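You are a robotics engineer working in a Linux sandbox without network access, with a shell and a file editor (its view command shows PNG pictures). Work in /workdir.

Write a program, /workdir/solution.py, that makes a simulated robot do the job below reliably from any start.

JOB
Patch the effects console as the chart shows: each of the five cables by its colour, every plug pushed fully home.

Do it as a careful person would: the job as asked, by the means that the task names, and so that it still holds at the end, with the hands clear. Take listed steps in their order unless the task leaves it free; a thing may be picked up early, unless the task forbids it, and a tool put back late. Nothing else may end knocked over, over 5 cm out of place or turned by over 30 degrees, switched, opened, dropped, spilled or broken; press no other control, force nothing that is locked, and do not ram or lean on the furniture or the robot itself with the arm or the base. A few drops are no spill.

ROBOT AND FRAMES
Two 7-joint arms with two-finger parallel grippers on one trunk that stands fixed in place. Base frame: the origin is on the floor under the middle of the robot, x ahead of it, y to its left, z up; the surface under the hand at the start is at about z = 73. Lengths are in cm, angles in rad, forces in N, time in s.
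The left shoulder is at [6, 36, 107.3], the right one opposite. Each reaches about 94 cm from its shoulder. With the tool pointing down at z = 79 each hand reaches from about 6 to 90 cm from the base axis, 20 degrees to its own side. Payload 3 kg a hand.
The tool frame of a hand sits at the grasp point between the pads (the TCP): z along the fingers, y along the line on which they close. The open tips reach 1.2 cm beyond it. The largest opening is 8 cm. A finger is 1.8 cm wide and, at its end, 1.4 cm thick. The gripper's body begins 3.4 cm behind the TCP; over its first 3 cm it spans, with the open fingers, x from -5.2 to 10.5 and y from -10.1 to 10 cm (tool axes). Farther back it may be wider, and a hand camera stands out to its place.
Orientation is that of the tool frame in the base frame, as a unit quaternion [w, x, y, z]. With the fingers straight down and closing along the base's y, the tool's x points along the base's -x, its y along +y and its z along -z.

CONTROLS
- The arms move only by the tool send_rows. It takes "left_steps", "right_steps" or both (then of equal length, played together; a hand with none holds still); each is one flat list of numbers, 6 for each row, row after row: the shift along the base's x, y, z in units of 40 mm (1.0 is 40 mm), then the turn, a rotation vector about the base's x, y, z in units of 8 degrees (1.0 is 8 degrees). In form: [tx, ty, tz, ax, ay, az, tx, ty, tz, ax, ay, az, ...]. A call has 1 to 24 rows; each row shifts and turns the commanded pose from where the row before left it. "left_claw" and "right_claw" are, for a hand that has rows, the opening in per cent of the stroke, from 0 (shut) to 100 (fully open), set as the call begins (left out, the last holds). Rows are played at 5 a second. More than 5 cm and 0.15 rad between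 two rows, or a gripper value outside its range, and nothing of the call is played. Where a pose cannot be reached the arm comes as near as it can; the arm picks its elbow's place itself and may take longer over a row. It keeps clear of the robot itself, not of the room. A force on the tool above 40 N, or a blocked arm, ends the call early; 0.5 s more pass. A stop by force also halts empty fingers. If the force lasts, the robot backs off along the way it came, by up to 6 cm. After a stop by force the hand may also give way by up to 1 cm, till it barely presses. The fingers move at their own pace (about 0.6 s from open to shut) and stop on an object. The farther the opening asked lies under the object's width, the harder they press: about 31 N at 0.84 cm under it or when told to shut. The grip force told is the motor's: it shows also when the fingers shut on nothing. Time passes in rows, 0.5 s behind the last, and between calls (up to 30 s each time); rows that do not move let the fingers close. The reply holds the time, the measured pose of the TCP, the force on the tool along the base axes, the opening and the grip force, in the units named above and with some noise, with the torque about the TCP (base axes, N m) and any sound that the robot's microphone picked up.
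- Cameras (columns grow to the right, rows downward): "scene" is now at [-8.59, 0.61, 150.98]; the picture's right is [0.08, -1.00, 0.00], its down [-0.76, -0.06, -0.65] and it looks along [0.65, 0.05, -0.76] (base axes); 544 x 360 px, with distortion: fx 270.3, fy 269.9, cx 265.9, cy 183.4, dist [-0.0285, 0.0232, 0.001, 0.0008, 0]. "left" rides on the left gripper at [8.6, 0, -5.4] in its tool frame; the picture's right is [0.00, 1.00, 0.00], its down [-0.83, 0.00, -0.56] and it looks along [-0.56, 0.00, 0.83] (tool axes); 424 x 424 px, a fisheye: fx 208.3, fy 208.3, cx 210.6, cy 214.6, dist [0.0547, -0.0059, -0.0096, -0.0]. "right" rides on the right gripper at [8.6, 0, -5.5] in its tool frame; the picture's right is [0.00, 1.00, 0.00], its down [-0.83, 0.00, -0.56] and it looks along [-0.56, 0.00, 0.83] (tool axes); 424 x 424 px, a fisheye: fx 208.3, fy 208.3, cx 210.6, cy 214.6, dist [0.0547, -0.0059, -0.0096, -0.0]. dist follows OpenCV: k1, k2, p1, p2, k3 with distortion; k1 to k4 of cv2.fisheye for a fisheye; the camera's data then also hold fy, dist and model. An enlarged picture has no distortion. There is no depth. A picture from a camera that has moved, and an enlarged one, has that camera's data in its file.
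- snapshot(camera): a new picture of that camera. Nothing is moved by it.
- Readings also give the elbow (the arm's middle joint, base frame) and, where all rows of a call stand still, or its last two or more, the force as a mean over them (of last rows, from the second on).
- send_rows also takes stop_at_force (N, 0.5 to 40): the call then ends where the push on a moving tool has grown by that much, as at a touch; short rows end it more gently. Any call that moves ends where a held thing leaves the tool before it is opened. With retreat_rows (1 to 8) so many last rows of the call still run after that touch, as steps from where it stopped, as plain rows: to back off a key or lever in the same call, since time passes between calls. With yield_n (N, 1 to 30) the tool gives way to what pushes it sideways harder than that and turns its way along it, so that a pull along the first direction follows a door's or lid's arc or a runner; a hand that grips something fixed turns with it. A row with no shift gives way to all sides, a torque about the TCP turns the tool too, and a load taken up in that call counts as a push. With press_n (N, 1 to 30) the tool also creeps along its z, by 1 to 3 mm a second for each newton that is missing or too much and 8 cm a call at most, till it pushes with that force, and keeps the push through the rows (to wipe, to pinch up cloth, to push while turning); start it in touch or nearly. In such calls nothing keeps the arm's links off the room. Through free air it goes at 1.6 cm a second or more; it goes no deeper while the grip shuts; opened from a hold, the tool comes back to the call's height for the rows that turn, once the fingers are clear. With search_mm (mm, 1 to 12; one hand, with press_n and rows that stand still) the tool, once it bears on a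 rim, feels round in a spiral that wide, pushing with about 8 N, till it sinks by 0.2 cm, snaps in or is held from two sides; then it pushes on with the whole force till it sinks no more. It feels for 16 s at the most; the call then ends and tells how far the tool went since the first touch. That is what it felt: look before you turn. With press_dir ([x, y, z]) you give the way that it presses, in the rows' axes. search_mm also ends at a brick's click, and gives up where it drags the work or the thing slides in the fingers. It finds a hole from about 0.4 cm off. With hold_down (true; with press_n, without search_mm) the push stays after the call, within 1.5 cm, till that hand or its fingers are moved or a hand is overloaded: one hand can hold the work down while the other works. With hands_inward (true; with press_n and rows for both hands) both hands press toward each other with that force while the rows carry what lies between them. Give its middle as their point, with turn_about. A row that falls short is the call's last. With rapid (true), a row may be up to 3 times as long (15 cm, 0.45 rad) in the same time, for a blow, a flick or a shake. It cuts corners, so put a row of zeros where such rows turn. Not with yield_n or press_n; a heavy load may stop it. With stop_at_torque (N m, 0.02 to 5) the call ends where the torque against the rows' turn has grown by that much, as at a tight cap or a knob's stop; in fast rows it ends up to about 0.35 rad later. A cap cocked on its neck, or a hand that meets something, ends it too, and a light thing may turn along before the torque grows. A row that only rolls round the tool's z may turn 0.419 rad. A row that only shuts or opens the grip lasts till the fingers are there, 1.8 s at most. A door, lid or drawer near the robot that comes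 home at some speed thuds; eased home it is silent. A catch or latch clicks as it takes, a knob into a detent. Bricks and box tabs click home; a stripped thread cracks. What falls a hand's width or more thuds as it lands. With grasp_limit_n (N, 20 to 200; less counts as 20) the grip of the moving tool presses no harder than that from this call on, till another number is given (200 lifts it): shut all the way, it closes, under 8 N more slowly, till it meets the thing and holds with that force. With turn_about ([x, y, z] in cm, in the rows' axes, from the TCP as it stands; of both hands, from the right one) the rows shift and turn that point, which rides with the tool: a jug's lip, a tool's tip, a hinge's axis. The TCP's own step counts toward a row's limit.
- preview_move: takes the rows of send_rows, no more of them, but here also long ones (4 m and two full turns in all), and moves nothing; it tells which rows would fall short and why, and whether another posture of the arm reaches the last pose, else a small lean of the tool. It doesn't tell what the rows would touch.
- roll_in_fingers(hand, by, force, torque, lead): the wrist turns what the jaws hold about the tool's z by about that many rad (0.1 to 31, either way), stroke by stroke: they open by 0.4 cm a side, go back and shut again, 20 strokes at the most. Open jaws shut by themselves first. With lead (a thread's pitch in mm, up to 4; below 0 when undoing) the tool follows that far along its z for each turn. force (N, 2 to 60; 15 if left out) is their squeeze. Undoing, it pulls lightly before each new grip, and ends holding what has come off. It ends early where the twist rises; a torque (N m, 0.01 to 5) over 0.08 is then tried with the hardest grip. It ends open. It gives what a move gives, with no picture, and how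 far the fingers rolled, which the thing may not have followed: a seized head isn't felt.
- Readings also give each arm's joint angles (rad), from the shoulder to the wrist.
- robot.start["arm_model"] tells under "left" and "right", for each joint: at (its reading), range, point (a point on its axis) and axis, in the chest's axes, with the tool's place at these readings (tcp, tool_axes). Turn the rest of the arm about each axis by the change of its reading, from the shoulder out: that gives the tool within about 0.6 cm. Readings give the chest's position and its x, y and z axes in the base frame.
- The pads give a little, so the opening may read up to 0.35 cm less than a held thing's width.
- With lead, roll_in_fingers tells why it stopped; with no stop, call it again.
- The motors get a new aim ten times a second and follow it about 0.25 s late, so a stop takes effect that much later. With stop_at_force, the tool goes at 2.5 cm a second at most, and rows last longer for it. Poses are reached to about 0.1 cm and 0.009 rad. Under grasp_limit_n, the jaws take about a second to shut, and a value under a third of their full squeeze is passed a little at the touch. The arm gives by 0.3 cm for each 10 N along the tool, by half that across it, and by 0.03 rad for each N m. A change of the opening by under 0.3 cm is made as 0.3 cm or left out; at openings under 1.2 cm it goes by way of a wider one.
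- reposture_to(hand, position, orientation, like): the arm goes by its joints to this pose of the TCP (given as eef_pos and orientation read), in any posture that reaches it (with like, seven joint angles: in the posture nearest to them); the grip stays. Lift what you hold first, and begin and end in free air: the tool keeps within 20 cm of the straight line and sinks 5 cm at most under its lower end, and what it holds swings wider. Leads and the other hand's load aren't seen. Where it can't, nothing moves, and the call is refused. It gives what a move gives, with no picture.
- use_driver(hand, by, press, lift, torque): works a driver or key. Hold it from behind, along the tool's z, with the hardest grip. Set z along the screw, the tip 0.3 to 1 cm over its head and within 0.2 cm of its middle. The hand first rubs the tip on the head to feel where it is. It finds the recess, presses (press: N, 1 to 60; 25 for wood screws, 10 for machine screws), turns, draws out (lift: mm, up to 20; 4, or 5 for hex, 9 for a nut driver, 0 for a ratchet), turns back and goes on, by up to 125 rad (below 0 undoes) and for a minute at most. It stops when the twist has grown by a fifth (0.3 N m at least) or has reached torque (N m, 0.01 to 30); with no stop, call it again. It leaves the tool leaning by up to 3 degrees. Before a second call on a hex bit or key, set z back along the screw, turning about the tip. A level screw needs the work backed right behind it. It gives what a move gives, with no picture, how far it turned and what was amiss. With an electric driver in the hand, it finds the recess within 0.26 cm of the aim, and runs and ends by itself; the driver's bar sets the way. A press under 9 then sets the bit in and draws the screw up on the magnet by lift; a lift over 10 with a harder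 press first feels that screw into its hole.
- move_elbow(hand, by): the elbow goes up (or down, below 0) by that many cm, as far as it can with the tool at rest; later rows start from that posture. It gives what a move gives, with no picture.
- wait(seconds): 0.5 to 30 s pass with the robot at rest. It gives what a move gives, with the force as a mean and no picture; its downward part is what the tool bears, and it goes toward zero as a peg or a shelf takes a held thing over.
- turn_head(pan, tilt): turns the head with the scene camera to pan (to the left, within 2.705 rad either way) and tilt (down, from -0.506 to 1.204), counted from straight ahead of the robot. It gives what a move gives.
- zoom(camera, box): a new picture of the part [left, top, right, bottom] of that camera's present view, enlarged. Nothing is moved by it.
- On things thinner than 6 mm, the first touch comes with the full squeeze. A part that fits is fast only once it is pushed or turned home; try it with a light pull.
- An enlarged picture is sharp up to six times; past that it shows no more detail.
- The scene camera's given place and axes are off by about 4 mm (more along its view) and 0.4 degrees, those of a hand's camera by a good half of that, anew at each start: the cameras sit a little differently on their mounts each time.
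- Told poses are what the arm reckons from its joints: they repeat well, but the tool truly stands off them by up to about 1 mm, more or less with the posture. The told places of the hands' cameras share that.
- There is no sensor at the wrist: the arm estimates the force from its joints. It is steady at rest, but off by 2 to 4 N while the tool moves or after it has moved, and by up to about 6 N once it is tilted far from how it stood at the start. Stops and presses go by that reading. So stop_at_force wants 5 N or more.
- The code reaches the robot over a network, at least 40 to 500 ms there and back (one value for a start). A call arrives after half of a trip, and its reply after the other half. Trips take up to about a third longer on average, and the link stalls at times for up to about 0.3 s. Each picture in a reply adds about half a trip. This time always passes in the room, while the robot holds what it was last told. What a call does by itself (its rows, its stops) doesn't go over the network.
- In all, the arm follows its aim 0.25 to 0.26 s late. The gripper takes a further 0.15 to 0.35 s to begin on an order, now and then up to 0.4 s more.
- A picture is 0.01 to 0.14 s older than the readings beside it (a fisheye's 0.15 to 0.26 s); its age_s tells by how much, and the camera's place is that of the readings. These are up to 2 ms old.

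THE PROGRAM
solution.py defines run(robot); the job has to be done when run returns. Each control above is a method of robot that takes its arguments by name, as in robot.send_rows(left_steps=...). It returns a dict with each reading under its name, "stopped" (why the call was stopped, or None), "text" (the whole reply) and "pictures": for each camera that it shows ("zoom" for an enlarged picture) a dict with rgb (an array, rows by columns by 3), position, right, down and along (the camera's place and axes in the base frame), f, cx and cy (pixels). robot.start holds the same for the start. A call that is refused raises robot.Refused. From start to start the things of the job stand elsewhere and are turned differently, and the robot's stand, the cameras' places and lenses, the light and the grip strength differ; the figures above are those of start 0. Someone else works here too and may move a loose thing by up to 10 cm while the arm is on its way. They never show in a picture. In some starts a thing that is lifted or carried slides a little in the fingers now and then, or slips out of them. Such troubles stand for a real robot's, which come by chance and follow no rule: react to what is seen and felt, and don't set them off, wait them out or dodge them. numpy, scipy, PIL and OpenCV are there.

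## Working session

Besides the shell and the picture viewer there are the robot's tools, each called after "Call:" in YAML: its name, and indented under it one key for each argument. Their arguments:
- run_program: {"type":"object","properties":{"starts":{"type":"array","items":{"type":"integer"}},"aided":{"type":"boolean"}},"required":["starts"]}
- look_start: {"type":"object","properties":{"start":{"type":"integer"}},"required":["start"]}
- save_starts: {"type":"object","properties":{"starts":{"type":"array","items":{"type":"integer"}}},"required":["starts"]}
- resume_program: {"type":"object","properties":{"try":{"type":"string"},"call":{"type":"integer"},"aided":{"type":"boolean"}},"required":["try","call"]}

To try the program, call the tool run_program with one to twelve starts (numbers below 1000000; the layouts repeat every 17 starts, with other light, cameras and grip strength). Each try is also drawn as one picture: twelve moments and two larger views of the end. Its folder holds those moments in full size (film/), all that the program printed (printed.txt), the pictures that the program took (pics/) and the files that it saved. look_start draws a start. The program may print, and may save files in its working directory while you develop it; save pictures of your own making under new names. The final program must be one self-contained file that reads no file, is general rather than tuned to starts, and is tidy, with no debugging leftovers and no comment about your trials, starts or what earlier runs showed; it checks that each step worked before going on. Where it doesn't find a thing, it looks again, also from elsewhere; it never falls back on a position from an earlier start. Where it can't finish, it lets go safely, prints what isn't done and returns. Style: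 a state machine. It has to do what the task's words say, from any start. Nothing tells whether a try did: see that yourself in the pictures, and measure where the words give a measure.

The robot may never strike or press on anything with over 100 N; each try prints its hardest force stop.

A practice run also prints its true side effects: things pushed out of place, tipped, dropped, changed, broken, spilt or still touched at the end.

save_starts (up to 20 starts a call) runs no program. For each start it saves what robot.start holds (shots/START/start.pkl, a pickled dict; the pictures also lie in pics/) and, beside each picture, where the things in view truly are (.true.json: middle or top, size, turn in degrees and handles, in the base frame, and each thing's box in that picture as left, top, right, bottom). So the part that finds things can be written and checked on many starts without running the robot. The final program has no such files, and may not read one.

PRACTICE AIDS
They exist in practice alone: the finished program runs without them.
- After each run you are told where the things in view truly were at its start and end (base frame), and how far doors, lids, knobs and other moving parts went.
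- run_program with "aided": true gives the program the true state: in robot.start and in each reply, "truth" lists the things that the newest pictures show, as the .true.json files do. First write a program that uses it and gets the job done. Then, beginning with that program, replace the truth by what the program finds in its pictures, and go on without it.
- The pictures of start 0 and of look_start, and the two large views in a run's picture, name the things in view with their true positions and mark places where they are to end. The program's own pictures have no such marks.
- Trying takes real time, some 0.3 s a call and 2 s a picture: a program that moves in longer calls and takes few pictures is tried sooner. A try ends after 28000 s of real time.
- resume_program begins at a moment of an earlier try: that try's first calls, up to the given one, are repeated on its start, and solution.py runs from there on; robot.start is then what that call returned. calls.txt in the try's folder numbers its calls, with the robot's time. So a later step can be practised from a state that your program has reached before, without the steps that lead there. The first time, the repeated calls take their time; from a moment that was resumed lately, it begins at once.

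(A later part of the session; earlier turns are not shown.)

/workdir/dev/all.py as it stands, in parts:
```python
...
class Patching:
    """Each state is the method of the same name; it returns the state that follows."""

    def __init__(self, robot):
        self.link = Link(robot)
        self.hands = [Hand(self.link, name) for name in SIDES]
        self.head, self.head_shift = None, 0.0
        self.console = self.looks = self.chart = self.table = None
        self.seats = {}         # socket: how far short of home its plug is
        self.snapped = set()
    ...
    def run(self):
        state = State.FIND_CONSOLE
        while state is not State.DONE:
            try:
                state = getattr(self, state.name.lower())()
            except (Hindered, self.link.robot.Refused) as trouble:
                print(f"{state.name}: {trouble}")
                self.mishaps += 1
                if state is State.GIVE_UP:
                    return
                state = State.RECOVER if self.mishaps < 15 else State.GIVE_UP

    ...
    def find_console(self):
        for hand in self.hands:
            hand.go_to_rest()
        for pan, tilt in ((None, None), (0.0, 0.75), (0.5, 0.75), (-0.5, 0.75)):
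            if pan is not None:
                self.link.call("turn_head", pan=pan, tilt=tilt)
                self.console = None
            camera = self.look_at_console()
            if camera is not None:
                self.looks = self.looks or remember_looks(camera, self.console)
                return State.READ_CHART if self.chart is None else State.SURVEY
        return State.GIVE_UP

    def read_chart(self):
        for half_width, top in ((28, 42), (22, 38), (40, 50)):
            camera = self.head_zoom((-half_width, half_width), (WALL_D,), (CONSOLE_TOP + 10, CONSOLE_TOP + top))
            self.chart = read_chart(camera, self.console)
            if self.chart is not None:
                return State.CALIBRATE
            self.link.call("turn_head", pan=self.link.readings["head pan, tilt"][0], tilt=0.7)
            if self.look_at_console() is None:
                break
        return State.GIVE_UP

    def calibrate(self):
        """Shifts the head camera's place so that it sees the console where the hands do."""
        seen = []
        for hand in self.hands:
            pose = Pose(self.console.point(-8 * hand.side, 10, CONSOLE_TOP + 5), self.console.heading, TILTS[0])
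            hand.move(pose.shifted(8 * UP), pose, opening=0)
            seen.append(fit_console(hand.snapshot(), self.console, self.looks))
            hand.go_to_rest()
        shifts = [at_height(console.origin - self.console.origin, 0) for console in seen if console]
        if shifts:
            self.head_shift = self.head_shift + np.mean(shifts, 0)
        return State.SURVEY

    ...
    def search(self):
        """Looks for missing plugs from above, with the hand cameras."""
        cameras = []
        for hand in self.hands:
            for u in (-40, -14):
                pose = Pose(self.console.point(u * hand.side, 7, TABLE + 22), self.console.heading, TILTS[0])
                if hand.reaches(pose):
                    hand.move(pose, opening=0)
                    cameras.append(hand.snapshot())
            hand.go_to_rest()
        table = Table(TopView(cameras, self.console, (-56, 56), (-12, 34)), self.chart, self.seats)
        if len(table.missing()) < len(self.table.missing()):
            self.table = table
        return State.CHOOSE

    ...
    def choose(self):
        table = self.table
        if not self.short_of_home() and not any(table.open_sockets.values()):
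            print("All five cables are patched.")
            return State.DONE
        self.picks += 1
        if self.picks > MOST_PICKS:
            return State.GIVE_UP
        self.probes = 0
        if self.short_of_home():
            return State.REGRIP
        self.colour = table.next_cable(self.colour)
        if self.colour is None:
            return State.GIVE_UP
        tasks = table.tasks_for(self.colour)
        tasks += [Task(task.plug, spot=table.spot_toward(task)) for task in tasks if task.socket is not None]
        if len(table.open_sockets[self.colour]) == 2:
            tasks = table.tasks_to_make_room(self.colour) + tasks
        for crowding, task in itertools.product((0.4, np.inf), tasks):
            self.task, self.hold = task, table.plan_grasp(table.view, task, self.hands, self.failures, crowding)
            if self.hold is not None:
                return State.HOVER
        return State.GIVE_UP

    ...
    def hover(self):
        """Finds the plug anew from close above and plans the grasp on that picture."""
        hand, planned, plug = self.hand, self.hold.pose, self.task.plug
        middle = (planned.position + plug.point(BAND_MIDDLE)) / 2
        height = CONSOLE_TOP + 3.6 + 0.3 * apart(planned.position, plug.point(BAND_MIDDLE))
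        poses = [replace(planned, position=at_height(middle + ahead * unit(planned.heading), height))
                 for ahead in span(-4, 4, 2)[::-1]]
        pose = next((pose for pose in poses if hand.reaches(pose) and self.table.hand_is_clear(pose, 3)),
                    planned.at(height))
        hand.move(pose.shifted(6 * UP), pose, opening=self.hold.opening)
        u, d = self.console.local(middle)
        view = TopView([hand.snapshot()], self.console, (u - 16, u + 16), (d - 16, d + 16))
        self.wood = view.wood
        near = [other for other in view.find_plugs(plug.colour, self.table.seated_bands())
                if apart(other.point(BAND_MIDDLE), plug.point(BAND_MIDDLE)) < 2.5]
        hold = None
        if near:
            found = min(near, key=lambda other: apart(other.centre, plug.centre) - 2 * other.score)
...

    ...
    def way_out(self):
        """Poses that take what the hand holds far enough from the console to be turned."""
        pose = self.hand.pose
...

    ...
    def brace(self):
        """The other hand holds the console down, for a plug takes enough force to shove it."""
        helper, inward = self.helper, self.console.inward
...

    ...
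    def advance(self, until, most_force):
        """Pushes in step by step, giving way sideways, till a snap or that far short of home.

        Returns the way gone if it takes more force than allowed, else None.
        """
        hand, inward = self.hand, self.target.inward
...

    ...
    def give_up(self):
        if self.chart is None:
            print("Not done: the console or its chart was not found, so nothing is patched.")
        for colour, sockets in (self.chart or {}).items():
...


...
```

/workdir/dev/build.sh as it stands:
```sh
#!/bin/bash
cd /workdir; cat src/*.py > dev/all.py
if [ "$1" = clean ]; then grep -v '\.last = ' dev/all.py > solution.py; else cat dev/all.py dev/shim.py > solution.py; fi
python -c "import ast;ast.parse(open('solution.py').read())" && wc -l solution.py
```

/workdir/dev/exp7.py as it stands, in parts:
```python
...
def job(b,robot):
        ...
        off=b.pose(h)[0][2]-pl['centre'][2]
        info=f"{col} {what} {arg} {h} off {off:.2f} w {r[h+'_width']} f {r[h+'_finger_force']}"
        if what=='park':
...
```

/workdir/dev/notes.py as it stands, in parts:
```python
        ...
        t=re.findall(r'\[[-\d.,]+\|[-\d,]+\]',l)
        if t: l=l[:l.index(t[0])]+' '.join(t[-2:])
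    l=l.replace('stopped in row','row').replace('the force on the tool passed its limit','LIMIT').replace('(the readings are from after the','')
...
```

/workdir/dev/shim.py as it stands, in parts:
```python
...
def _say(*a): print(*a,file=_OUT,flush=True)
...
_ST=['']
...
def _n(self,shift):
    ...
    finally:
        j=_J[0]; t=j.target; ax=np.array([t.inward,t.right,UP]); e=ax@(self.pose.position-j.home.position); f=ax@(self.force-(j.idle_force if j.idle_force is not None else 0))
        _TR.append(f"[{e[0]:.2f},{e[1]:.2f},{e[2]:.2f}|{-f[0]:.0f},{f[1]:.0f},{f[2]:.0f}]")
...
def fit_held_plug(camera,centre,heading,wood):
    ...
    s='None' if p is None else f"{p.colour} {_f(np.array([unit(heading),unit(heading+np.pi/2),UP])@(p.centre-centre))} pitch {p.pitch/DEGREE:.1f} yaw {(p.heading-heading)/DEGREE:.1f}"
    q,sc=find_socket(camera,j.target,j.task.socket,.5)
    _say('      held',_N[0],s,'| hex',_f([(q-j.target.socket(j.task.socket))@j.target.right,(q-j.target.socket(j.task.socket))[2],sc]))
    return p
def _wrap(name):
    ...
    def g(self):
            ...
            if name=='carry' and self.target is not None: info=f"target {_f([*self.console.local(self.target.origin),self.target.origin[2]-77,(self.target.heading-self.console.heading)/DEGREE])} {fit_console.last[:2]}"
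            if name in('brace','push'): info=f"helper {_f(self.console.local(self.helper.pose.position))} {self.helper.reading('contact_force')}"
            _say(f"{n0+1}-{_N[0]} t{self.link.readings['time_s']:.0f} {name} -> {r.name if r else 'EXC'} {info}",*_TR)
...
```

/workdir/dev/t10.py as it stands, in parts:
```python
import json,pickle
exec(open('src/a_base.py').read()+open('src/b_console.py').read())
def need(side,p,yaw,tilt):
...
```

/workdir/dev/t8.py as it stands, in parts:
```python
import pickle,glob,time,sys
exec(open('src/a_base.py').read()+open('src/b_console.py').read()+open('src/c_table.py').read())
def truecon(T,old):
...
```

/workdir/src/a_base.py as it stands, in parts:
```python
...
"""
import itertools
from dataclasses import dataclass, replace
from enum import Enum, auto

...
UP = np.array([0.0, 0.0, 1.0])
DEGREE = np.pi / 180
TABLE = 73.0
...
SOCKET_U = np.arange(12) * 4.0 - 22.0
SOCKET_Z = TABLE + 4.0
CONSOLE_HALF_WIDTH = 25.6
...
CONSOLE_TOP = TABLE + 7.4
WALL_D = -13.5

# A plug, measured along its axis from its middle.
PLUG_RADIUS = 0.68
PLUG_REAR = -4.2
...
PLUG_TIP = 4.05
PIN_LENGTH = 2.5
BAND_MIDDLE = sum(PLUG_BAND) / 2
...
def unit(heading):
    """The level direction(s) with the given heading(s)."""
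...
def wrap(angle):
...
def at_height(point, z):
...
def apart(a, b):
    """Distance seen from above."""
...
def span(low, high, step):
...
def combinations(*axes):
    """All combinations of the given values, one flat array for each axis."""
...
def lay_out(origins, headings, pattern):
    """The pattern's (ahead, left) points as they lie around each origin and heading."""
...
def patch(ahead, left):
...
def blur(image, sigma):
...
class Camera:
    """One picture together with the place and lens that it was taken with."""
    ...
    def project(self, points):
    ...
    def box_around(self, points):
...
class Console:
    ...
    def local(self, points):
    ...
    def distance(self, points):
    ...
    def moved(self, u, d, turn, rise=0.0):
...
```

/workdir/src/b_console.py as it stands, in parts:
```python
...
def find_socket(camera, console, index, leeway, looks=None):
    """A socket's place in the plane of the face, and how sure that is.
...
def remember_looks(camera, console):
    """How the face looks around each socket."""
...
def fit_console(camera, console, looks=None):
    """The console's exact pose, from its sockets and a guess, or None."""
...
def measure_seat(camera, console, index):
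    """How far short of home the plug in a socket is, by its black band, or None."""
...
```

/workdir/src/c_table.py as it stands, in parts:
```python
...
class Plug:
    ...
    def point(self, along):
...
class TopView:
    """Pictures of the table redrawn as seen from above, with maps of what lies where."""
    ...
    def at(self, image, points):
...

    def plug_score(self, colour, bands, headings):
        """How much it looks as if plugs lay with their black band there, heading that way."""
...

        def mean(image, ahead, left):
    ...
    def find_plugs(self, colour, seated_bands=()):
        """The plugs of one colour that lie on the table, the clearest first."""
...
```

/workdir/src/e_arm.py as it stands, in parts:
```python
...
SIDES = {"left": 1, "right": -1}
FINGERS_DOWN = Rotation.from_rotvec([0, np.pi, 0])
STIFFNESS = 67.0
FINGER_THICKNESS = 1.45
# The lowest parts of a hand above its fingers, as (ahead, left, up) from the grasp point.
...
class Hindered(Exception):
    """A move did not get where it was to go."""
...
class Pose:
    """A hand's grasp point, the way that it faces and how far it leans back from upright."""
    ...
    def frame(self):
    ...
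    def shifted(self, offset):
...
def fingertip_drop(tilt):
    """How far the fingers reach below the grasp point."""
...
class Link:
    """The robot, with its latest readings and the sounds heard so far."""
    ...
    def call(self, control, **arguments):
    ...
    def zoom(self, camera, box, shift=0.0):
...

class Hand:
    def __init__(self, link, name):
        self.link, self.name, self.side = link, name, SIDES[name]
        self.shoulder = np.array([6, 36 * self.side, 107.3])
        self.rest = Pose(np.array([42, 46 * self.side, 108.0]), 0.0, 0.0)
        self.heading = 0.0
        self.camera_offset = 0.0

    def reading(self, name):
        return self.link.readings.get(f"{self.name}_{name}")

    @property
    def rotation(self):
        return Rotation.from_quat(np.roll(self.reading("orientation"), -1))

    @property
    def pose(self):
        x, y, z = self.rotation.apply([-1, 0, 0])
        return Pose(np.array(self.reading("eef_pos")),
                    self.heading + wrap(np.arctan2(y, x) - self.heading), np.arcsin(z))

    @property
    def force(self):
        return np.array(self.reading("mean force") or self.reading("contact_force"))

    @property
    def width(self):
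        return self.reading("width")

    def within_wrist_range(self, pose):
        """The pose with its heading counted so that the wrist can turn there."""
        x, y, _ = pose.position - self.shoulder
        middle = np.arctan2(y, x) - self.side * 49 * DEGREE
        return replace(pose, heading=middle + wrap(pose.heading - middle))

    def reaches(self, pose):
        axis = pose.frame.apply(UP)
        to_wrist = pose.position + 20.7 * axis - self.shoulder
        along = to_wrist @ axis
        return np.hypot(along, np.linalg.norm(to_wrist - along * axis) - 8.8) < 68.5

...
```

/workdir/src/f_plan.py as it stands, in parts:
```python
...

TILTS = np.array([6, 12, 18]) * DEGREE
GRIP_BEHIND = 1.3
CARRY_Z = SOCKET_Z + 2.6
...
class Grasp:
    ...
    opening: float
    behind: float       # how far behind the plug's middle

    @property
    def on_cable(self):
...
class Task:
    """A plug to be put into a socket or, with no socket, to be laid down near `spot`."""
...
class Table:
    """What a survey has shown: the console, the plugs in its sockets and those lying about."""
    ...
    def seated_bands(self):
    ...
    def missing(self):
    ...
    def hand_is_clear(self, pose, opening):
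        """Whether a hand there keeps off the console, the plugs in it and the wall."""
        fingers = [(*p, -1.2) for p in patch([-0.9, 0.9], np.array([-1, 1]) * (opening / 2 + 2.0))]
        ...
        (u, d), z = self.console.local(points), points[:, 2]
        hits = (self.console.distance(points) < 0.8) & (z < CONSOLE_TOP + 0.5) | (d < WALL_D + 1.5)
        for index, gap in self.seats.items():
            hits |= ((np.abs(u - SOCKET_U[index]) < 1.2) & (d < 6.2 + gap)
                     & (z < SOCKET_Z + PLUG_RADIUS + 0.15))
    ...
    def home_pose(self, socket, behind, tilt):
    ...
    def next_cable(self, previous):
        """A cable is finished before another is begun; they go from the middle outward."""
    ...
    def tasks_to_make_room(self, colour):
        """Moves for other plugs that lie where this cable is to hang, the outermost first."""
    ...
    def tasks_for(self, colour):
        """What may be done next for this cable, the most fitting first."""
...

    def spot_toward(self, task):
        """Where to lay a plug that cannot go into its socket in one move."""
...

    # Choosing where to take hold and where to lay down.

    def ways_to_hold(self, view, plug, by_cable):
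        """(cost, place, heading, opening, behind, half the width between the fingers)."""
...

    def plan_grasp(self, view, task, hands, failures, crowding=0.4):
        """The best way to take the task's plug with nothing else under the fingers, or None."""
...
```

```bash
cd /workdir && mkdir -p dev/old && cp -r src dev/old/src_009 && python - <<'EOF'
import re
p='src/a_base.py'; s=open(p).read()
s=s.replace("WALL_D = -13.5\n","WALL_D = -13.5\nCHART_D = -6.0          # the chart leans on the wall and its foot overhangs the console\n")
open(p,'w').write(s)

p='src/e_arm.py'; s=open(p).read()
a=s.index('class Hand:')
s=s[:a]+'''class Hand:
    def __init__(self, link, name):
        self.link, self.name, self.side = link, name, SIDES[name]
        self.shoulder = np.array([6, 36 * self.side, 107.3])
        self.rest = Pose(np.array([42, 46 * self.side, 108.0]), 0.0, 0.0)

    def reading(self, name):
        return self.link.readings.get(f"{self.name}_{name}")

    def bearing(self, position):
        x, y, _ = position - self.shoulder
        return np.arctan2(y, x)

    @property
    def rotation(self):
        return Rotation.from_quat(np.roll(self.reading("orientation"), -1))

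    @property
    def pose(self):
        position = np.array(self.reading("eef_pos"))
        x, y, z = self.rotation.apply([-1, 0, 0])
        by_wrist = self.bearing(position) + self.side * self.reading("joint angles")[-1]
        return Pose(position, by_wrist + wrap(np.arctan2(y, x) - by_wrist), np.arcsin(z))

    @property
    def force(self):
        return np.array(self.reading("mean force") or self.reading("contact_force"))

    @property
    def width(self):
        return self.reading("width")

    def within_wrist_range(self, pose):
        """The pose with its heading counted so that the wrist can turn there."""
        middle = self.bearing(pose.position) - self.side * 49 * DEGREE
        return replace(pose, heading=middle + wrap(pose.heading - middle))

    def reaches(self, pose):
        axis = pose.frame.apply(UP)
        to_wrist = pose.position + 20.7 * axis - self.shoulder
        along = to_wrist @ axis
        return np.hypot(along, np.linalg.norm(to_wrist - along * axis) - 8.8) < 68.5

    def send(self, rows, opening=None, **options):
        """Plays rows of (shift, turn) and tells why they were stopped, if they were."""
        scale = np.repeat([1 / 4.0, 1 / (8 * DEGREE)], 3)
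        if opening is not None:
            options[f"{self.name}_claw"] = float(opening / 8.0 * 100)
        for first in range(0, len(rows), 24):
            options[f"{self.name}_steps"] = (np.array(rows[first:first + 24]) * scale).ravel().tolist()
            stopped = self.link.call("send_rows", **options)["stopped"]
            if stopped:
                return stopped
        return None

    def rows_through(self, poses, step):
        rows, start, rotation = [], self.pose, self.rotation
        for pose in map(self.within_wrist_range, poses):
            shift, turn, lean = (pose.position - start.position, pose.heading - start.heading,
                                 pose.tilt - start.tilt)
            count = int(max(np.linalg.norm(shift) / step,
                            np.hypot(turn, lean) / min(0.05 * step, 0.12))) + 1
            for share in np.arange(1, count + 1) / count:
                following = Pose(pose.position, start.heading + share * turn,
                                 start.tilt + share * lean).frame * FINGERS_DOWN
                rows.append(np.r_[shift / count, (following * rotation.inv()).as_rotvec()])
                rotation = following
            start = pose
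        return rows + [np.zeros(6)]

    def move(self, *poses, step=4.0, opening=None, **options):
        """Goes through the poses at `step` cm a row."""
        for _ in range(3):
            stopped = self.send(self.rows_through(poses, step), opening, **options)
            if stopped:
                raise Hindered(stopped)
            if np.linalg.norm(self.pose.position - poses[-1].position) < 0.4:
                return
            poses = poses[-1:]
        raise Hindered(f"the {self.name} hand does not reach {np.round(poses[-1].position)}")

    def move_warily(self, *poses):
        """A move that ends at once where a cable holds the hand back."""
        self.move(*poses, step=2.0, stop_at_force=SNAG_FORCE)

    def feel_toward(self, pose, force):
        """Goes slowly toward the pose till it touches, and tells how far it stayed off."""
        self.send(self.rows_through([pose], 0.3), stop_at_force=force)
        return np.linalg.norm(self.pose.position - pose.position)

    def nudge(self, shift):
        """A small step of the aim, under load too, with a pause to read the force."""
        stopped = self.send([np.r_[shift, 0, 0, 0], np.zeros(6), np.zeros(6)])
        if stopped:
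            raise Hindered(stopped)

    def set_opening(self, opening):
        self.send([np.zeros(6)], opening)

    def go_to_rest(self):
        """Goes out of the head camera's view and sets the elbow upright, for it tends to drift."""
        pose = self.pose
        if np.linalg.norm(pose.position - self.rest.position) > 1:
            high = pose.shifted([-3, 0, 0]).at(max(pose.position[2], CONSOLE_TOP + 8))
            self.move(high, high.shifted([-4, 0, 5]), self.rest)
        if abs(self.reading("joint angles")[2]) > 0.12:
            self.link.call("reposture_to", hand=self.name, position=self.rest.position.tolist(),
                           orientation=[0, 0, 1, 0], like=REST_POSTURE)

    def snapshot(self):
        return self.link.snapshot(self.name)

    def zoom_on_grip(self):
        """A close look at what the fingers hold and at what lies just ahead of it."""
        start = self.link.robot.start
        tool = Rotation.from_quat(np.roll(start[f"{self.name}_orientation"], -1))
        picture = start["pictures"][self.name]
        aim = start[f"{self.name}_eef_pos"] + tool.apply([-1, 0, 1])
        column, row = Camera(picture).project(aim)
        half = 0.3 * picture["f"]
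        box = [column - half, row - 1.15 * half, column + half, row + 0.85 * half]
        return self.link.zoom(self.name, [int(edge) for edge in box])


'''
s=s.replace("STIFFNESS = 67.0\n","REST_POSTURE = [-0.27, -0.55, 0.0, 2.59, 0.0, 1.1, -0.27]\nSTIFFNESS = 67.0\nSNAG_FORCE = 10.0\n")
open(p,'w').write(s)

p='src/f_plan.py'; s=open(p).read()
s=s.replace('''    behind: float       # how far behind the plug's middle
''','''    behind: float               # how far behind the plug's middle
    draw_back: float = 0.0      # how far to pull the plug out from under another cable
''')
s=s.replace('''keeps off the console, the plugs in it and the wall."""''','''keeps off the console, its plugs, the chart and the wall."""''')
s=s.replace('''        hits = (self.console.distance(points) < 0.8) & (z < CONSOLE_TOP + 0.5) | (d < WALL_D + 1.5)
''','''        hits = (self.console.distance(points) < 0.8) & (z < CONSOLE_TOP + 0.5)
        hits |= d < np.where(np.abs(u) < CONSOLE_HALF_WIDTH + 2, CHART_D, WALL_D) + 1.5
''')
a=s.index("    def plan_grasp(")
s=s[:a]+'''    def plan_grasp(self, view, task, hands, failures, crowding):
        """The best way to take the task's plug, or None.

        The fingers never close around a cable of another colour; how much else may lie under
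        them is given by `crowding`.
        """
        def total_cost(way):
            return way[0] + 3 * sum(np.exp(-apart(way[1], place) ** 2) for place in failures)

        plug, foreign = task.plug, view.other_cables(task.plug.colour)
        crossed = view.at(foreign, lay_out(plug.centre, plug.heading, patch(span(0, 4, 0.2), [-1, 1])))
        draw_back = 4.5 * (crossed.max() > 0.5)
        goal_u = task.spot[0] if task.socket is None else SOCKET_U[task.socket] + 4
        hands = sorted(hands, key=lambda hand: hand.side * goal_u)
        for way in sorted(self.ways_to_hold(view, plug, task.socket is None), key=total_cost):
            _, place, heading, opening, behind, half_width = way
            if total_cost(way) > 7 and task.socket is not None:
                return None

            def most(image, ahead, inner):
                beside = np.linspace(half_width + inner, opening / 2 + FINGER_THICKNESS + 0.1, 12)
                footprint = patch(span(-1, ahead, 0.2), np.r_[beside, -beside])
                return view.at(image, lay_out(place, heading, footprint)).max()

            if most(view.clutter + ~view.seen, 1.0, 0.45) > crowding or most(foreign, 1.8, 0.1) > 0.4:
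                continue
            for tilt, hand in itertools.product(TILTS, hands):
                clearance = 0.08 if behind > -PLUG_REAR else 0.16
                pose = Pose(at_height(place, TABLE + clearance + fingertip_drop(tilt)), heading, tilt)
                goal = pose if task.socket is None else self.home_pose(task.socket, behind, tilt)
                if hand.reaches(pose) and hand.reaches(goal) and self.hand_is_clear(pose, opening):
                    return Grasp(hand, pose, opening, behind, draw_back)
        return None

    def plan_laying(self, plug, grasp, spot):
        """The hand's pose that lays the plug on a free place near the spot, beside its partner."""
        u, d = combinations(spot[0] + span(-14, 14, 1), span(9, 25, 1))
        places = self.console.point(u, d, TABLE + PLUG_RADIUS)
        headings = np.full(len(u), self.console.heading)
        others = np.maximum(self.view.clutter - 0.8 * self.view.colours[plug.colour], 0)
        cost = np.abs(u - spot[0]) + 0.5 * np.abs(d - spot[1])
        for weight, area in ((40, patch(span(-3, 5.5, 0.5), span(-3.2, 3.2, 0.4))),
                             (100, patch(span(-1.5, 2.1, 0.3), span(-3, 3, 0.3))),
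                             (60, patch(span(-3, 5.5, 0.25), span(-0.8, 0.8, 0.4)))):
            cost += weight * self.view.at(others, lay_out(places, headings, area)).mean(-1)

        # A loose partner may have been dragged toward where the hand is now.
        hand_u = self.console.local(grasp.hand.pose.position)[0]
        partners = [(self.u(other), np.clip(self.u(other), hand_u - 16, hand_u + 16), 4.5, np.inf)
                    for other in self.plugs[plug.colour] if other is not plug]
        partners += [(SOCKET_U[index], SOCKET_U[index], 6.0, 24.0)
                     for index in self.chart[plug.colour] if index in self.seats]
        for was_at, is_at, least, most in partners:
            spread = (u - is_at) * np.sign(self.u(plug) - was_at)
            cost += 4 * np.maximum(least - spread, 0) + 4 * np.maximum(spread - most, 0)
        for best in np.argsort(cost):
            position = self.console.point(u[best], d[best] + grasp.behind - GRIP_BEHIND,
                                          grasp.pose.position[2] + 0.05)
            pose = Pose(position, self.console.heading, grasp.pose.tilt)
            if grasp.hand.reaches(pose) and self.hand_is_clear(pose, 2.4):
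                return pose
        return grasp.pose

    def plan_braces(self, hand, socket):
        """Poses in which that hand can hold the console down, clear of the one at the socket."""
        for tilt, d in ((18 * DEGREE, -2.3), (32 * DEGREE, -1.9)):
            for spacing in span(22, 44, 2):
                u = np.clip(SOCKET_U[socket] - hand.side * spacing, -23.5, 23.5)
                pose = Pose(self.console.point(u, d, CONSOLE_TOP + fingertip_drop(tilt)),
                            self.console.heading, tilt)
                if abs(u - SOCKET_U[socket]) > 21 and hand.reaches(pose):
                    yield pose
                    break


'''
s=s.replace("TILTS = np.array([6, 12, 18]) * DEGREE","TILTS = np.array([10, 4, 18]) * DEGREE")
open(p,'w').write(s)

p='src/c_table.py'; s=open(p).read()
s=s.replace('''    def plug_score(self''','''    def other_cables(self, colour):
        others = np.max([image for name, image in self.colours.items() if name != colour], 0)
        return blur(np.maximum(others - self.colours[colour], 0), 1.0)

    def plug_score(self''')
open(p,'w').write(s)
EOF
cat > src/g_job.py <<'EOF'
# -------------------------------------------------------------------------- the state machine

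MOST_PICKS = 60
MOST_MISHAPS = 25
MOST_PRESSES = 4
BRACE_FORCE = 30.0
PUSH_FORCE = 33.0
# Offsets (right, up) to try in turn when the pin does not find its hole.
PROBES = [(0, 0), (0, 0.13), (0, -0.13), (0.12, 0), (-0.12, 0), (0, 0.27), (0, -0.27)]


class State(Enum):
    FIND_CONSOLE = auto()
    READ_CHART = auto()
    CALIBRATE = auto()
    SURVEY = auto()
    SEARCH = auto()
    CHOOSE = auto()
    HOVER = auto()
    GRASP = auto()
    CHECK_GRIP = auto()
    LEVEL = auto()
    LAY_DOWN = auto()
    CARRY = auto()
    BRACE = auto()
    ENTER = auto()
    PUSH = auto()
    GET_BEHIND = auto()
    PRESS_HOME = auto()
    RELEASE = auto()
    UNHOOK = auto()
    RECOVER = auto()
    GIVE_UP = auto()
    DONE = auto()


class Patching:
    """Each state is the method of the same name; it returns the state that follows."""

    def __init__(self, robot):
        self.link = Link(robot)
        self.hands = [Hand(self.link, name) for name in SIDES]
        self.head, self.head_shift = None, 0.0
        self.console = self.looks = self.chart = self.table = None
        self.seats = {}             # socket: how far short of home its plug looks
        self.snapped = set()        # sockets whose plug was heard to snap home
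        self.presses = Counter()    # socket: how often its plug was pressed from behind
        self.failures = []          # places where taking hold went wrong
        self.picks = self.mishaps = 0
        self.tries = Counter()      # state: how often it was entered for the present plug
        self.colour = self.task = self.hold = self.wood = None
        self.target = self.home = self.idle_force = self.released_at = None

    def run(self):
        state = State.FIND_CONSOLE
        while state is not State.DONE:
            self.tries[state] += 1
            try:
                state = getattr(self, state.name.lower())()
            except (Hindered, self.link.robot.Refused) as trouble:
                print(f"{state.name}: {trouble}")
                self.mishaps += 1
                if state is State.GIVE_UP:
                    return
                state = State.RECOVER if self.mishaps < MOST_MISHAPS else State.GIVE_UP

    @property
    def hand(self):
        return self.hold.hand

    @property
    def helper(self):
        return next(hand for hand in self.hands if hand is not self.hand)

    # Looking.

    def head_zoom(self, u_range, d_range, z_range):
        corners = self.console.point(*combinations(u_range, d_range, z_range))
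        box = self.head.box_around(corners - self.head_shift)
        return self.link.zoom("scene", box, self.head_shift)

    def look_at_console(self):
        """A close picture of the console, or None. Updates its pose, for it may be moved."""
        for from_scratch in (False, True):
            guess = self.console
            if from_scratch or guess is None:
                self.head = self.link.snapshot("scene")
                guess = find_console(Camera(self.head.data, self.head_shift))
                if guess is None:
                    return None
            self.console = guess
            camera = self.head_zoom((-28, 28), (-8, 10), (TABLE, CONSOLE_TOP))
            console = fit_console(camera, guess, self.looks)
            if console is not None:
                self.console = console
                return camera
        return None

    def find_console(self):
        for hand in self.hands:
            hand.go_to_rest()
        for pan, tilt in ((None, None), (0.0, 0.75), (0.5, 0.75), (-0.5, 0.75)):
            if pan is not None:
                self.link.call("turn_head", pan=pan, tilt=tilt)
                self.console = None
            camera = self.look_at_console()
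            if camera is not None:
                self.looks = self.looks or remember_looks(camera, self.console)
                return State.READ_CHART if self.chart is None else State.SURVEY
        return State.GIVE_UP

    def read_chart(self):
        for half_width, top in ((28, 42), (22, 38), (40, 50)):
            camera = self.head_zoom((-half_width, half_width), (WALL_D,),
                                    (CONSOLE_TOP + 10, CONSOLE_TOP + top))
            self.chart = read_chart(camera, self.console)
            if self.chart is not None:
                return State.CALIBRATE
            self.link.call("turn_head", pan=self.link.readings["head pan, tilt"][0], tilt=0.7)
            self.console = None
            if self.look_at_console() is None:
                break
        return State.GIVE_UP

    def calibrate(self):
        """Shifts the head camera's place so that it sees the console where the hands do."""
        seen = []
        for hand in self.hands:
            pose = Pose(self.console.point(-8 * hand.side, 10, CONSOLE_TOP + 5),
                        self.console.heading, TILTS[0])
            hand.move(pose.shifted(8 * UP), pose, opening=0)
            seen.append(fit_console(hand.snapshot(), self.console, self.looks))
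            hand.go_to_rest()
        shifts = [at_height(console.origin - self.console.origin, 0) for console in seen if console]
        if shifts:
            self.head_shift = self.head_shift + np.mean(shifts, 0)
        return State.SURVEY

    def survey(self):
        for hand in self.hands:
            hand.go_to_rest()
        self.hold = None
        camera = self.look_at_console()
        if camera is None:
            self.mishaps += 1
            return State.FIND_CONSOLE if self.mishaps < MOST_MISHAPS else State.GIVE_UP
        for index in self.seats:
            gap = measure_seat(camera, self.console, index)
            if gap is not None:
                self.seats[index] = gap
        self.table = self.table_from([self.head_zoom(u_range, (-6, 28), (TABLE,))
                                      for u_range in ((-52, 2), (-2, 52))])
        return State.SEARCH if self.table.missing() else State.CHOOSE

    def table_from(self, cameras):
        return Table(TopView(cameras, self.console, (-56, 56), (-12, 34)), self.chart, self.seats)

    def search(self):
        """Looks for missing plugs from above, with the hand cameras."""
        cameras = []
        for hand in self.hands:
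            for u in (-40, -14):
                pose = Pose(self.console.point(u * hand.side, 7, TABLE + 22),
                            self.console.heading, TILTS[0])
                if hand.reaches(pose):
                    hand.move(pose)
                    cameras.append(hand.snapshot())
            hand.go_to_rest()
        table = self.table_from(cameras)
        if len(table.missing()) < len(self.table.missing()):
            self.table = table
        return State.CHOOSE

    # Deciding.

    def is_home(self, socket):
        """A plug is home when it has snapped in, or looks so after being pressed again and again."""
        if socket in self.snapped:
            return self.seats[socket] < 0.5
        return self.presses[socket] >= MOST_PRESSES and self.seats[socket] < 0.1

    def choose(self):
        table = self.table
        short = [socket for socket in self.seats if not self.is_home(socket)]
        if not short and not any(table.open_sockets.values()):
            print("All five cables are patched.")
            return State.DONE
        self.picks += 1
        self.tries.clear()
        if self.picks > MOST_PICKS:
            return State.GIVE_UP
        for socket in short:
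            if self.presses[socket] < MOST_PRESSES:
                self.task = Task(None, socket)
                return State.GET_BEHIND
        self.colour = table.next_cable(self.colour)
        if self.colour is None:
            return State.GIVE_UP
        tasks = table.tasks_for(self.colour)
        tasks += [table.halfway(task) for task in tasks if task.socket is not None]
        if len(table.open_sockets[self.colour]) == 2:
            tasks = table.tasks_to_make_room(self.colour) + tasks
        return State.HOVER if self.take_on(table.view, tasks, self.hands) else State.GIVE_UP

    def take_on(self, view, tasks, hands):
        """Takes on the first task whose plug can be gripped, freely if possible."""
        for crowding, task in itertools.product((0.4, np.inf), tasks):
            hold = self.table.plan_grasp(view, task, hands, self.failures, crowding)
            if hold is not None:
                self.task, self.hold = task, hold
                return True
        return False

    # Taking a plug.

    def hover(self):
        """Finds the plug anew from close above and plans the grasp on that picture."""
        hand, planned, plug = self.hand, self.hold.pose, self.task.plug
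        band = plug.point(BAND_MIDDLE)
        middle = at_height((planned.position + band) / 2,
                           CONSOLE_TOP + 3.6 + 0.3 * apart(planned.position, band))
        poses = [replace(planned, position=middle + ahead * unit(planned.heading))
                 for ahead in span(-4, 4, 2)[::-1]]
        pose = next((pose for pose in poses
                     if hand.reaches(pose) and self.table.hand_is_clear(pose, 3)),
                    planned.at(middle[2]))
        hand.move(pose.shifted(6 * UP), pose, opening=self.hold.opening)
        u, d = self.console.local(middle)
        view = TopView([hand.snapshot()], self.console, (u - 16, u + 16), (d - 16, d + 16))
        self.wood = view.wood
        near = [other for other in view.find_plugs(plug.colour, self.table.seated_bands())
                if apart(other.point(BAND_MIDDLE), band) < 2.5]
        if near:
            found = min(near, key=lambda other: apart(other.centre, plug.centre) - 2 * other.score)
            tasks = [replace(self.task, plug=found)]
            if self.task.socket is not None:
                tasks.append(self.table.halfway(tasks[0]))
            if self.take_on(view, tasks, [hand]):
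                self.task = replace(self.task, plug=plug)
                return State.GRASP
        self.failures.append(planned.position)
        return State.SURVEY

    def grasp(self):
        hand, hold = self.hand, self.hold
        hand.move(hold.pose.at(hand.pose.position[2]), hold.pose.shifted(2.4 * UP), step=2.5,
                  opening=hold.opening)
        if hand.feel_toward(hold.pose, 8) < 0.3:
            hand.set_opening(0)
            if (0.12 < hand.width < 0.75) if hold.on_cable else (1.05 < hand.width < 1.55):
                low = hold.pose.shifted(1.2 * UP - hold.draw_back * unit(hold.pose.heading))
                hand.move_warily(hold.pose.shifted(1.2 * UP), low, low.at(CARRY_Z))
                return State.LAY_DOWN if self.task.socket is None else State.CHECK_GRIP
        self.failures.append(hold.pose.position)
        return State.RELEASE

    def look_at_grip(self):
        """A picture of the fingers, and the plug in them if it is held fit for plugging in."""
        pose, camera = self.hand.pose, self.hand.zoom_on_grip()
        expected = pose.position + self.hold.behind * unit(pose.heading) - 0.75 * UP
        held = fit_held_plug(camera, expected, pose.heading, self.wood)
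        fit = (held is not None and held.colour == self.task.plug.colour
               and -2 * DEGREE < pose.tilt - held.pitch < 24 * DEGREE)
        return camera, held if fit else None

    def check_grip(self):
        return State.CARRY if self.look_at_grip()[1] else State.LEVEL

    def set_down(self):
        """Brings the held plug down on a free place of the table."""
        hand, here = self.hand, self.hand.pose
        u, d = self.console.local(here.position)
        pose = self.table.plan_laying(self.task.plug, self.hold, self.task.spot or (u, max(d, 12)))
        hand.move_warily(*self.way_out(), pose.at(CARRY_Z), pose.shifted(3 * UP))
        hand.feel_toward(pose, 12)

    def way_out(self):
        """Poses that take what the hand holds far enough from the console to be turned."""
        pose = self.hand.pose
        tip_d = self.console.local(pose.position)[1] - self.hold.behind - PLUG_TIP
        back = pose.shifted(-max(2.5 - tip_d, 0) * self.console.inward)
        return [back, back.at(CARRY_Z)]

    def level(self):
        """A plug that has swung round in the fingers is set straight against the table."""
        self.unbrace()
        if self.tries[State.LEVEL] > 2:
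            self.failures.append(self.hold.pose.position)
            return State.LAY_DOWN
        self.set_down()
        self.hand.move_warily(self.hand.pose.at(CARRY_Z))
        return State.CHECK_GRIP

    def lay_down(self):
        self.unbrace()
        self.set_down()
        return State.RELEASE

    # Putting it into its socket.

    def measure_console(self):
        """Measures the console with the hand's own camera, from higher up if need be."""
        for _ in range(2):
            camera = self.hand.snapshot()
            self.target = fit_console(camera, self.console, self.looks)
            if self.target is not None:
                return camera
            self.hand.move_warily(self.hand.pose.shifted(3 * UP))
        raise Hindered("the console is not where it was")

    def carry(self):
        home = self.table.home_pose(self.task.socket, self.hold.behind, self.hold.pose.tilt)
        self.hand.move_warily(*self.way_out(),
                              home.shifted(3 * UP - (PIN_LENGTH + 4) * self.console.inward))
        self.measure_console()
        return State.BRACE if self.aim() else State.LEVEL

    def aim(self, close=False):
        """Works out the hand's pose with the plug level and home; tells if it is held well."""
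        camera, held = self.look_at_grip()
        if held is None:
            return False
        pose, hole = self.hand.pose, self.target.socket(self.task.socket)
        if close:
            seen, score = find_socket(camera, self.target, self.task.socket, 0.5)
            hole = seen if score > 0.25 else hole
        tip = pose.frame.inv().apply(held.point(PLUG_TIP) - pose.position)
        level = Pose(hole + PIN_LENGTH * self.target.inward, self.target.heading,
                     pose.tilt - held.pitch)
        self.home = level.shifted(-level.frame.apply(tip))
        return True

    def brace(self):
        """The other hand holds the console down, for a plug takes enough force to shove it."""
        helper, inward = self.helper, self.console.inward
        for pose in self.table.plan_braces(helper, self.task.socket):
            near = pose.shifted(1.2 * UP - 3 * inward)
            helper.move(near.shifted(12 * UP - 4 * inward), near.shifted(1.5 * UP), opening=0)
            helper.move(near, step=1.0)
            if (helper.feel_toward(pose.shifted(0.7 * UP), 8) < 0.3
                    and helper.feel_toward(pose.shifted(0.15 * UP), 8) < 0.3):
                helper.nudge(np.zeros(3))
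                idle = helper.force
                for _ in range(12):
                    pull, load = (helper.force - idle) @ inward, (helper.force - idle)[2]
                    if load > BRACE_FORCE - 2:
                        break
                    helper.nudge(-min(0.25, (BRACE_FORCE - load) / STIFFNESS) * UP
                                 - 0.5 * (0.2 * load - pull) / STIFFNESS * inward)
                break
            helper.move(near, step=1.0)
        return State.PRESS_HOME if self.task.plug is None else State.ENTER

    def unbrace(self):
        helper = self.helper
        if helper.pose.position[2] < CONSOLE_TOP + 4:
            helper.send([np.r_[0.4 * UP, 0, 0, 0]] * 5)
        helper.go_to_rest()

    def short(self):
        return (self.home.position - self.hand.pose.position) @ self.target.inward

    def advance(self, until, most_force):
        """Pushes in step by step, giving way sideways, till a snap or that far short of home.

        Tells whether it got there with no more than the force allowed.
        """
        hand, inward, socket = self.hand, self.target.inward, self.task.socket
        strained = 0
        for _ in range(60):
            force = hand.force - self.idle_force
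            push, short = -force @ inward, self.short()
            if socket in self.snapped or short < until:
                return True
            allowed = most_force(short)
            strained = strained + 1 if push > allowed else 0
            if strained > (4 if allowed == PUSH_FORCE else 0):
                break
            step = 0.25 if push < 7 and short > 1.0 else 0.12 if push < 22 else 0.07
            sideways = 0.01 * np.clip(force + push * inward, -6, 6) * (push > 3)
            self.step_in(step * (push <= allowed) * inward + sideways)
        return False

    def step_in(self, shift):
        snaps = self.link.snaps
        try:
            self.hand.nudge(shift)
        finally:
            if self.link.snaps > snaps:
                self.snapped.add(self.task.socket)
                self.seats[self.task.socket] = 0.0

    def ease_off(self):
        self.step_in((self.hand.force - self.idle_force) / STIFFNESS)

    def enter(self):
        hand, inward = self.hand, self.target.inward
        if self.tries[State.ENTER] > len(PROBES):
            self.failures.append(self.hold.pose.position)
            return State.LAY_DOWN
        hand.move(self.home.shifted(-(PIN_LENGTH + 1.5) * inward), step=1.0, stop_at_force=SNAG_FORCE)
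        if not self.aim(close=True):
            return State.LEVEL
        right, up = PROBES[self.tries[State.ENTER] - 1]
        start = self.home.shifted(right * self.target.right + up * UP - (PIN_LENGTH + 0.5) * inward)
        hand.move(start, step=0.3)
        hand.nudge(0.6 * (start.position - hand.pose.position))
        self.idle_force = hand.force
        if self.advance(until=1.1, most_force=lambda short: 9 if short > 2.1 else 17):
            self.seats.setdefault(self.task.socket, self.short())
            return State.PUSH
        self.ease_off()
        hand.nudge(-(PIN_LENGTH + 0.5 - self.short()) * inward)
        return State.ENTER

    def push(self):
        self.advance(until=-0.6, most_force=lambda short: PUSH_FORCE)
        self.ease_off()
        return State.RELEASE

    def get_behind(self):
        """Sets the fingers behind a plug that is not home, where they cannot slip along it."""
        socket = self.task.socket
        self.presses[socket] += 1
        self.snapped.discard(socket)
        hands = sorted(self.hands, key=lambda hand: hand.side * (SOCKET_U[socket] + 4))
        poses = [self.table.home_pose(socket, GRIP_BEHIND + 1, tilt) for tilt in TILTS]
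        self.hold = next((Grasp(hand, pose, 2.3, GRIP_BEHIND + 1)
                          for pose in poses for hand in hands if hand.reaches(pose)), None)
        if self.hold is None:
            return State.CHOOSE
        hand, pose = self.hand, self.hold.pose
        above = pose.shifted(5 * UP - 2 * self.console.inward)
        hand.move(above.shifted(8 * UP), above, opening=self.hold.opening)
        gap = measure_seat(self.measure_console(), self.target, socket)
        gap, inward = self.seats[socket] if gap is None else gap, self.target.inward
        pose = pose.shifted(self.target.socket(socket) - self.console.socket(socket) - 0.2 * UP)
        place = pose.shifted(-gap * inward)
        hand.move(place.shifted(4 * UP), place.shifted(2.4 * UP), step=1.5)
        if hand.feel_toward(place, 8) > 0.4:
            return State.RELEASE
        hand.set_opening(0)
        if hand.width < 1.0:
            del self.seats[socket]
            return State.RELEASE
        hand.set_opening(2.0)
        self.home = pose.shifted((PLUG_REAR + self.hold.behind - 0.9) * inward)
        hand.move(self.home.shifted(-(gap + 0.6) * inward), step=0.8)
        hand.set_opening(0.6)
        return State.BRACE

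    def press_home(self):
        self.hand.nudge(np.zeros(3))
        self.idle_force = self.hand.force
        self.advance(until=-1.0, most_force=lambda short: PUSH_FORCE)
        self.ease_off()
        return State.RELEASE

    def release(self):
        """Lets go and lifts the hand so high that a cable caught on it would be felt."""
        hand = self.hand
        hand.set_opening(max(min(hand.width + 1.15, 2.6), self.hold.opening - 0.6))
        self.released_at = hand.pose
        if not self.rises_freely():
            return State.UNHOOK
        self.unbrace()
        return State.SURVEY

    def rises_freely(self):
        pose = self.hand.pose
        high = pose.shifted(-4 * self.console.inward).at(SOCKET_Z + 19)
        try:
            self.hand.move_warily(pose.shifted(3.5 * UP), high)
        except Hindered:
            return False
        return True

    # When things go wrong.

    def unhook(self):
        """Goes back down to slacken a cable that has caught on a finger, and twists free."""
        hand, attempt = self.hand, self.tries[State.UNHOOK]
        if attempt > 6:
            return State.GIVE_UP
        self.unbrace()
        low = self.released_at.shifted(2.5 * UP - 3 * self.console.inward)
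        hand.move(low, step=1.5, opening=6, stop_at_force=20)
        side = (-1) ** attempt
        turned = replace(low, heading=low.heading + side * 20 * DEGREE * ((attempt + 1) // 2))
        hand.move(turned.shifted(2 * side * self.console.right + 2 * UP), step=1.5, stop_at_force=20)
        return State.SURVEY if self.rises_freely() else State.UNHOOK

    def recover(self):
        if self.hold is None:
            return State.FIND_CONSOLE if self.chart is None else State.SURVEY
        hand = self.hand
        self.failures.append(self.hold.pose.position)
        holding = 0.12 < hand.width < 1.6 and hand.reading("finger_force") > 10
        if holding and self.task.socket not in self.seats and self.tries[State.RECOVER] < 3:
            if self.tries[State.LAY_DOWN] == 0:
                return State.LAY_DOWN
            hand.feel_toward(hand.pose.at(self.hold.pose.position[2] + 0.1), 8)
        return State.RELEASE if hand.pose.position[2] < CONSOLE_TOP + 8 else State.SURVEY

    def give_up(self):
        if self.chart is None:
            print("Not done: the console or its chart was not found, so nothing is patched.")
        for colour, sockets in (self.chart or {}).items():
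            for socket in sockets:
                if socket not in self.seats or not self.is_home(socket):
                    print(f"Not done: the {colour} plug is not home in socket {socket + 1}.")
        if self.hold is not None:
            self.unbrace()
            if self.release() is State.UNHOOK:
                return State.DONE
        for hand in self.hands:
            hand.go_to_rest()
        return State.DONE


def run(robot):
    Patching(robot).run()
EOF
python - <<'EOF'
p='/workdir/src/f_plan.py'; s=open(p).read()
a=s.index("    def spot_toward("); b=s.index("    # Choosing where to take hold")
s=s[:a]+'''    def halfway(self, task):
        """A move that brings a plug nearer when it cannot go into its socket in one go."""
        u = self.u(task.plug)
        way = np.clip(u, *(SOCKET_U[task.socket] + [-18, 18])) - u
        return Task(task.plug, spot=(u + np.clip(way, -8, 8), 14.0))

'''+s[b:]
open(p,'w').write(s)
p='/workdir/src/a_base.py'; s=open(p).read()
s=s.replace("import itertools\n","import itertools\nfrom collections import Counter\n")
open(p,'w').write(s)
p='/workdir/dev/shim.py'; s=open(p).read()
s=s.replace("""        j=_J[0]; t=j.target; ax""","""      j=_J[0]
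      if self is not j.hand: _TR.append(f"<{self.pose.position[2]:.2f}|{self.force[0]:.0f},{self.force[2]:.0f}>")
      else:
        t=j.target; ax""")
s=s.replace("""    q,sc=find_socket(camera,j.target,j.task.socket,.5)
""","""    if _ST[0]!='enter':
        if p is None or abs(p.pitch)>4*DEGREE or p.colour!=j.task.plug.colour: _say('      held',_N[0],s)
        return p
    q,sc=find_socket(camera,j.target,j.task.socket,.5)
""")
s=s.replace("""behind {h.behind:.1f}\"""","""behind {h.behind:.1f}"+(' DRAW' if h.draw_back else '')""")
s=s.replace("if name in('brace','push'):","if name in('brace','push','press_home'):")
open(p,'w').write(s)
EOF
sed -i "s/        if t: l=l\[:l.index(t\[0\])\]+' '.join(t\[-2:\])/&\n        t=re.findall(r'<[-\\\\d.,|]+>',l)\n        if t: l=l[:l.index(t[0])]+f'{len(t)}x'+t[-1]/" dev/notes.py; bash dev/build.sh; python -c "
import sys; sys.path.insert(0,'dev'); import all"; tail -5 dev/notes.py
```

```text
1631 solution.py
        if t: l=l[:l.index(t[0])]+' '.join(t[-2:])
        t=re.findall(r'<[-\d.,|]+>',l)
        if t: l=l[:l.index(t[0])]+f'{len(t)}x'+t[-1]
    l=l.replace('stopped in row','row').replace('the force on the tool passed its limit','LIMIT').replace('(the readings are from after the','')
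    print(l.strip())
```

```bash
cd /workdir; ls; ls src dev; wc -l src/*; ls runs 2>/dev/null | tail -20
```

```text
dev
pics
runs
shots
solution.py
src
start0
dev:
a.png
aimstat.py
all.py
b.png
build.sh
con.py
exp7.py
geo.py
lib0.py
m.py
m0.png
m1.png
m2.png
mont.py
notes.py
old
runlog.py
seats.py
shim.py
show.py
sol_009.py
t1.py
t10.py
t11.py
t12.py
t13.py
t14.py
t15.py
t16.py
t2.py
t3.py
t4.py
t5.py
t6.py
t7.py
t8.py
t9.py

src:
a_base.py
b_console.py
c_table.py
d_held.py
e_arm.py
f_plan.py
g_job.py
  211 src/a_base.py
  205 src/b_console.py
  147 src/c_table.py
   84 src/d_held.py
  185 src/e_arm.py
  211 src/f_plan.py
  522 src/g_job.py
 1565 total
008_start13
008_start14
008_start16
008_start2
008_start4
008_start7
008_start9
009_start10
009_start11
009_start2
009_start7
009_start8
009_start9
010_start8
011_start11
012_start11
013_start11
014_start11
015_start11
016_start11
```

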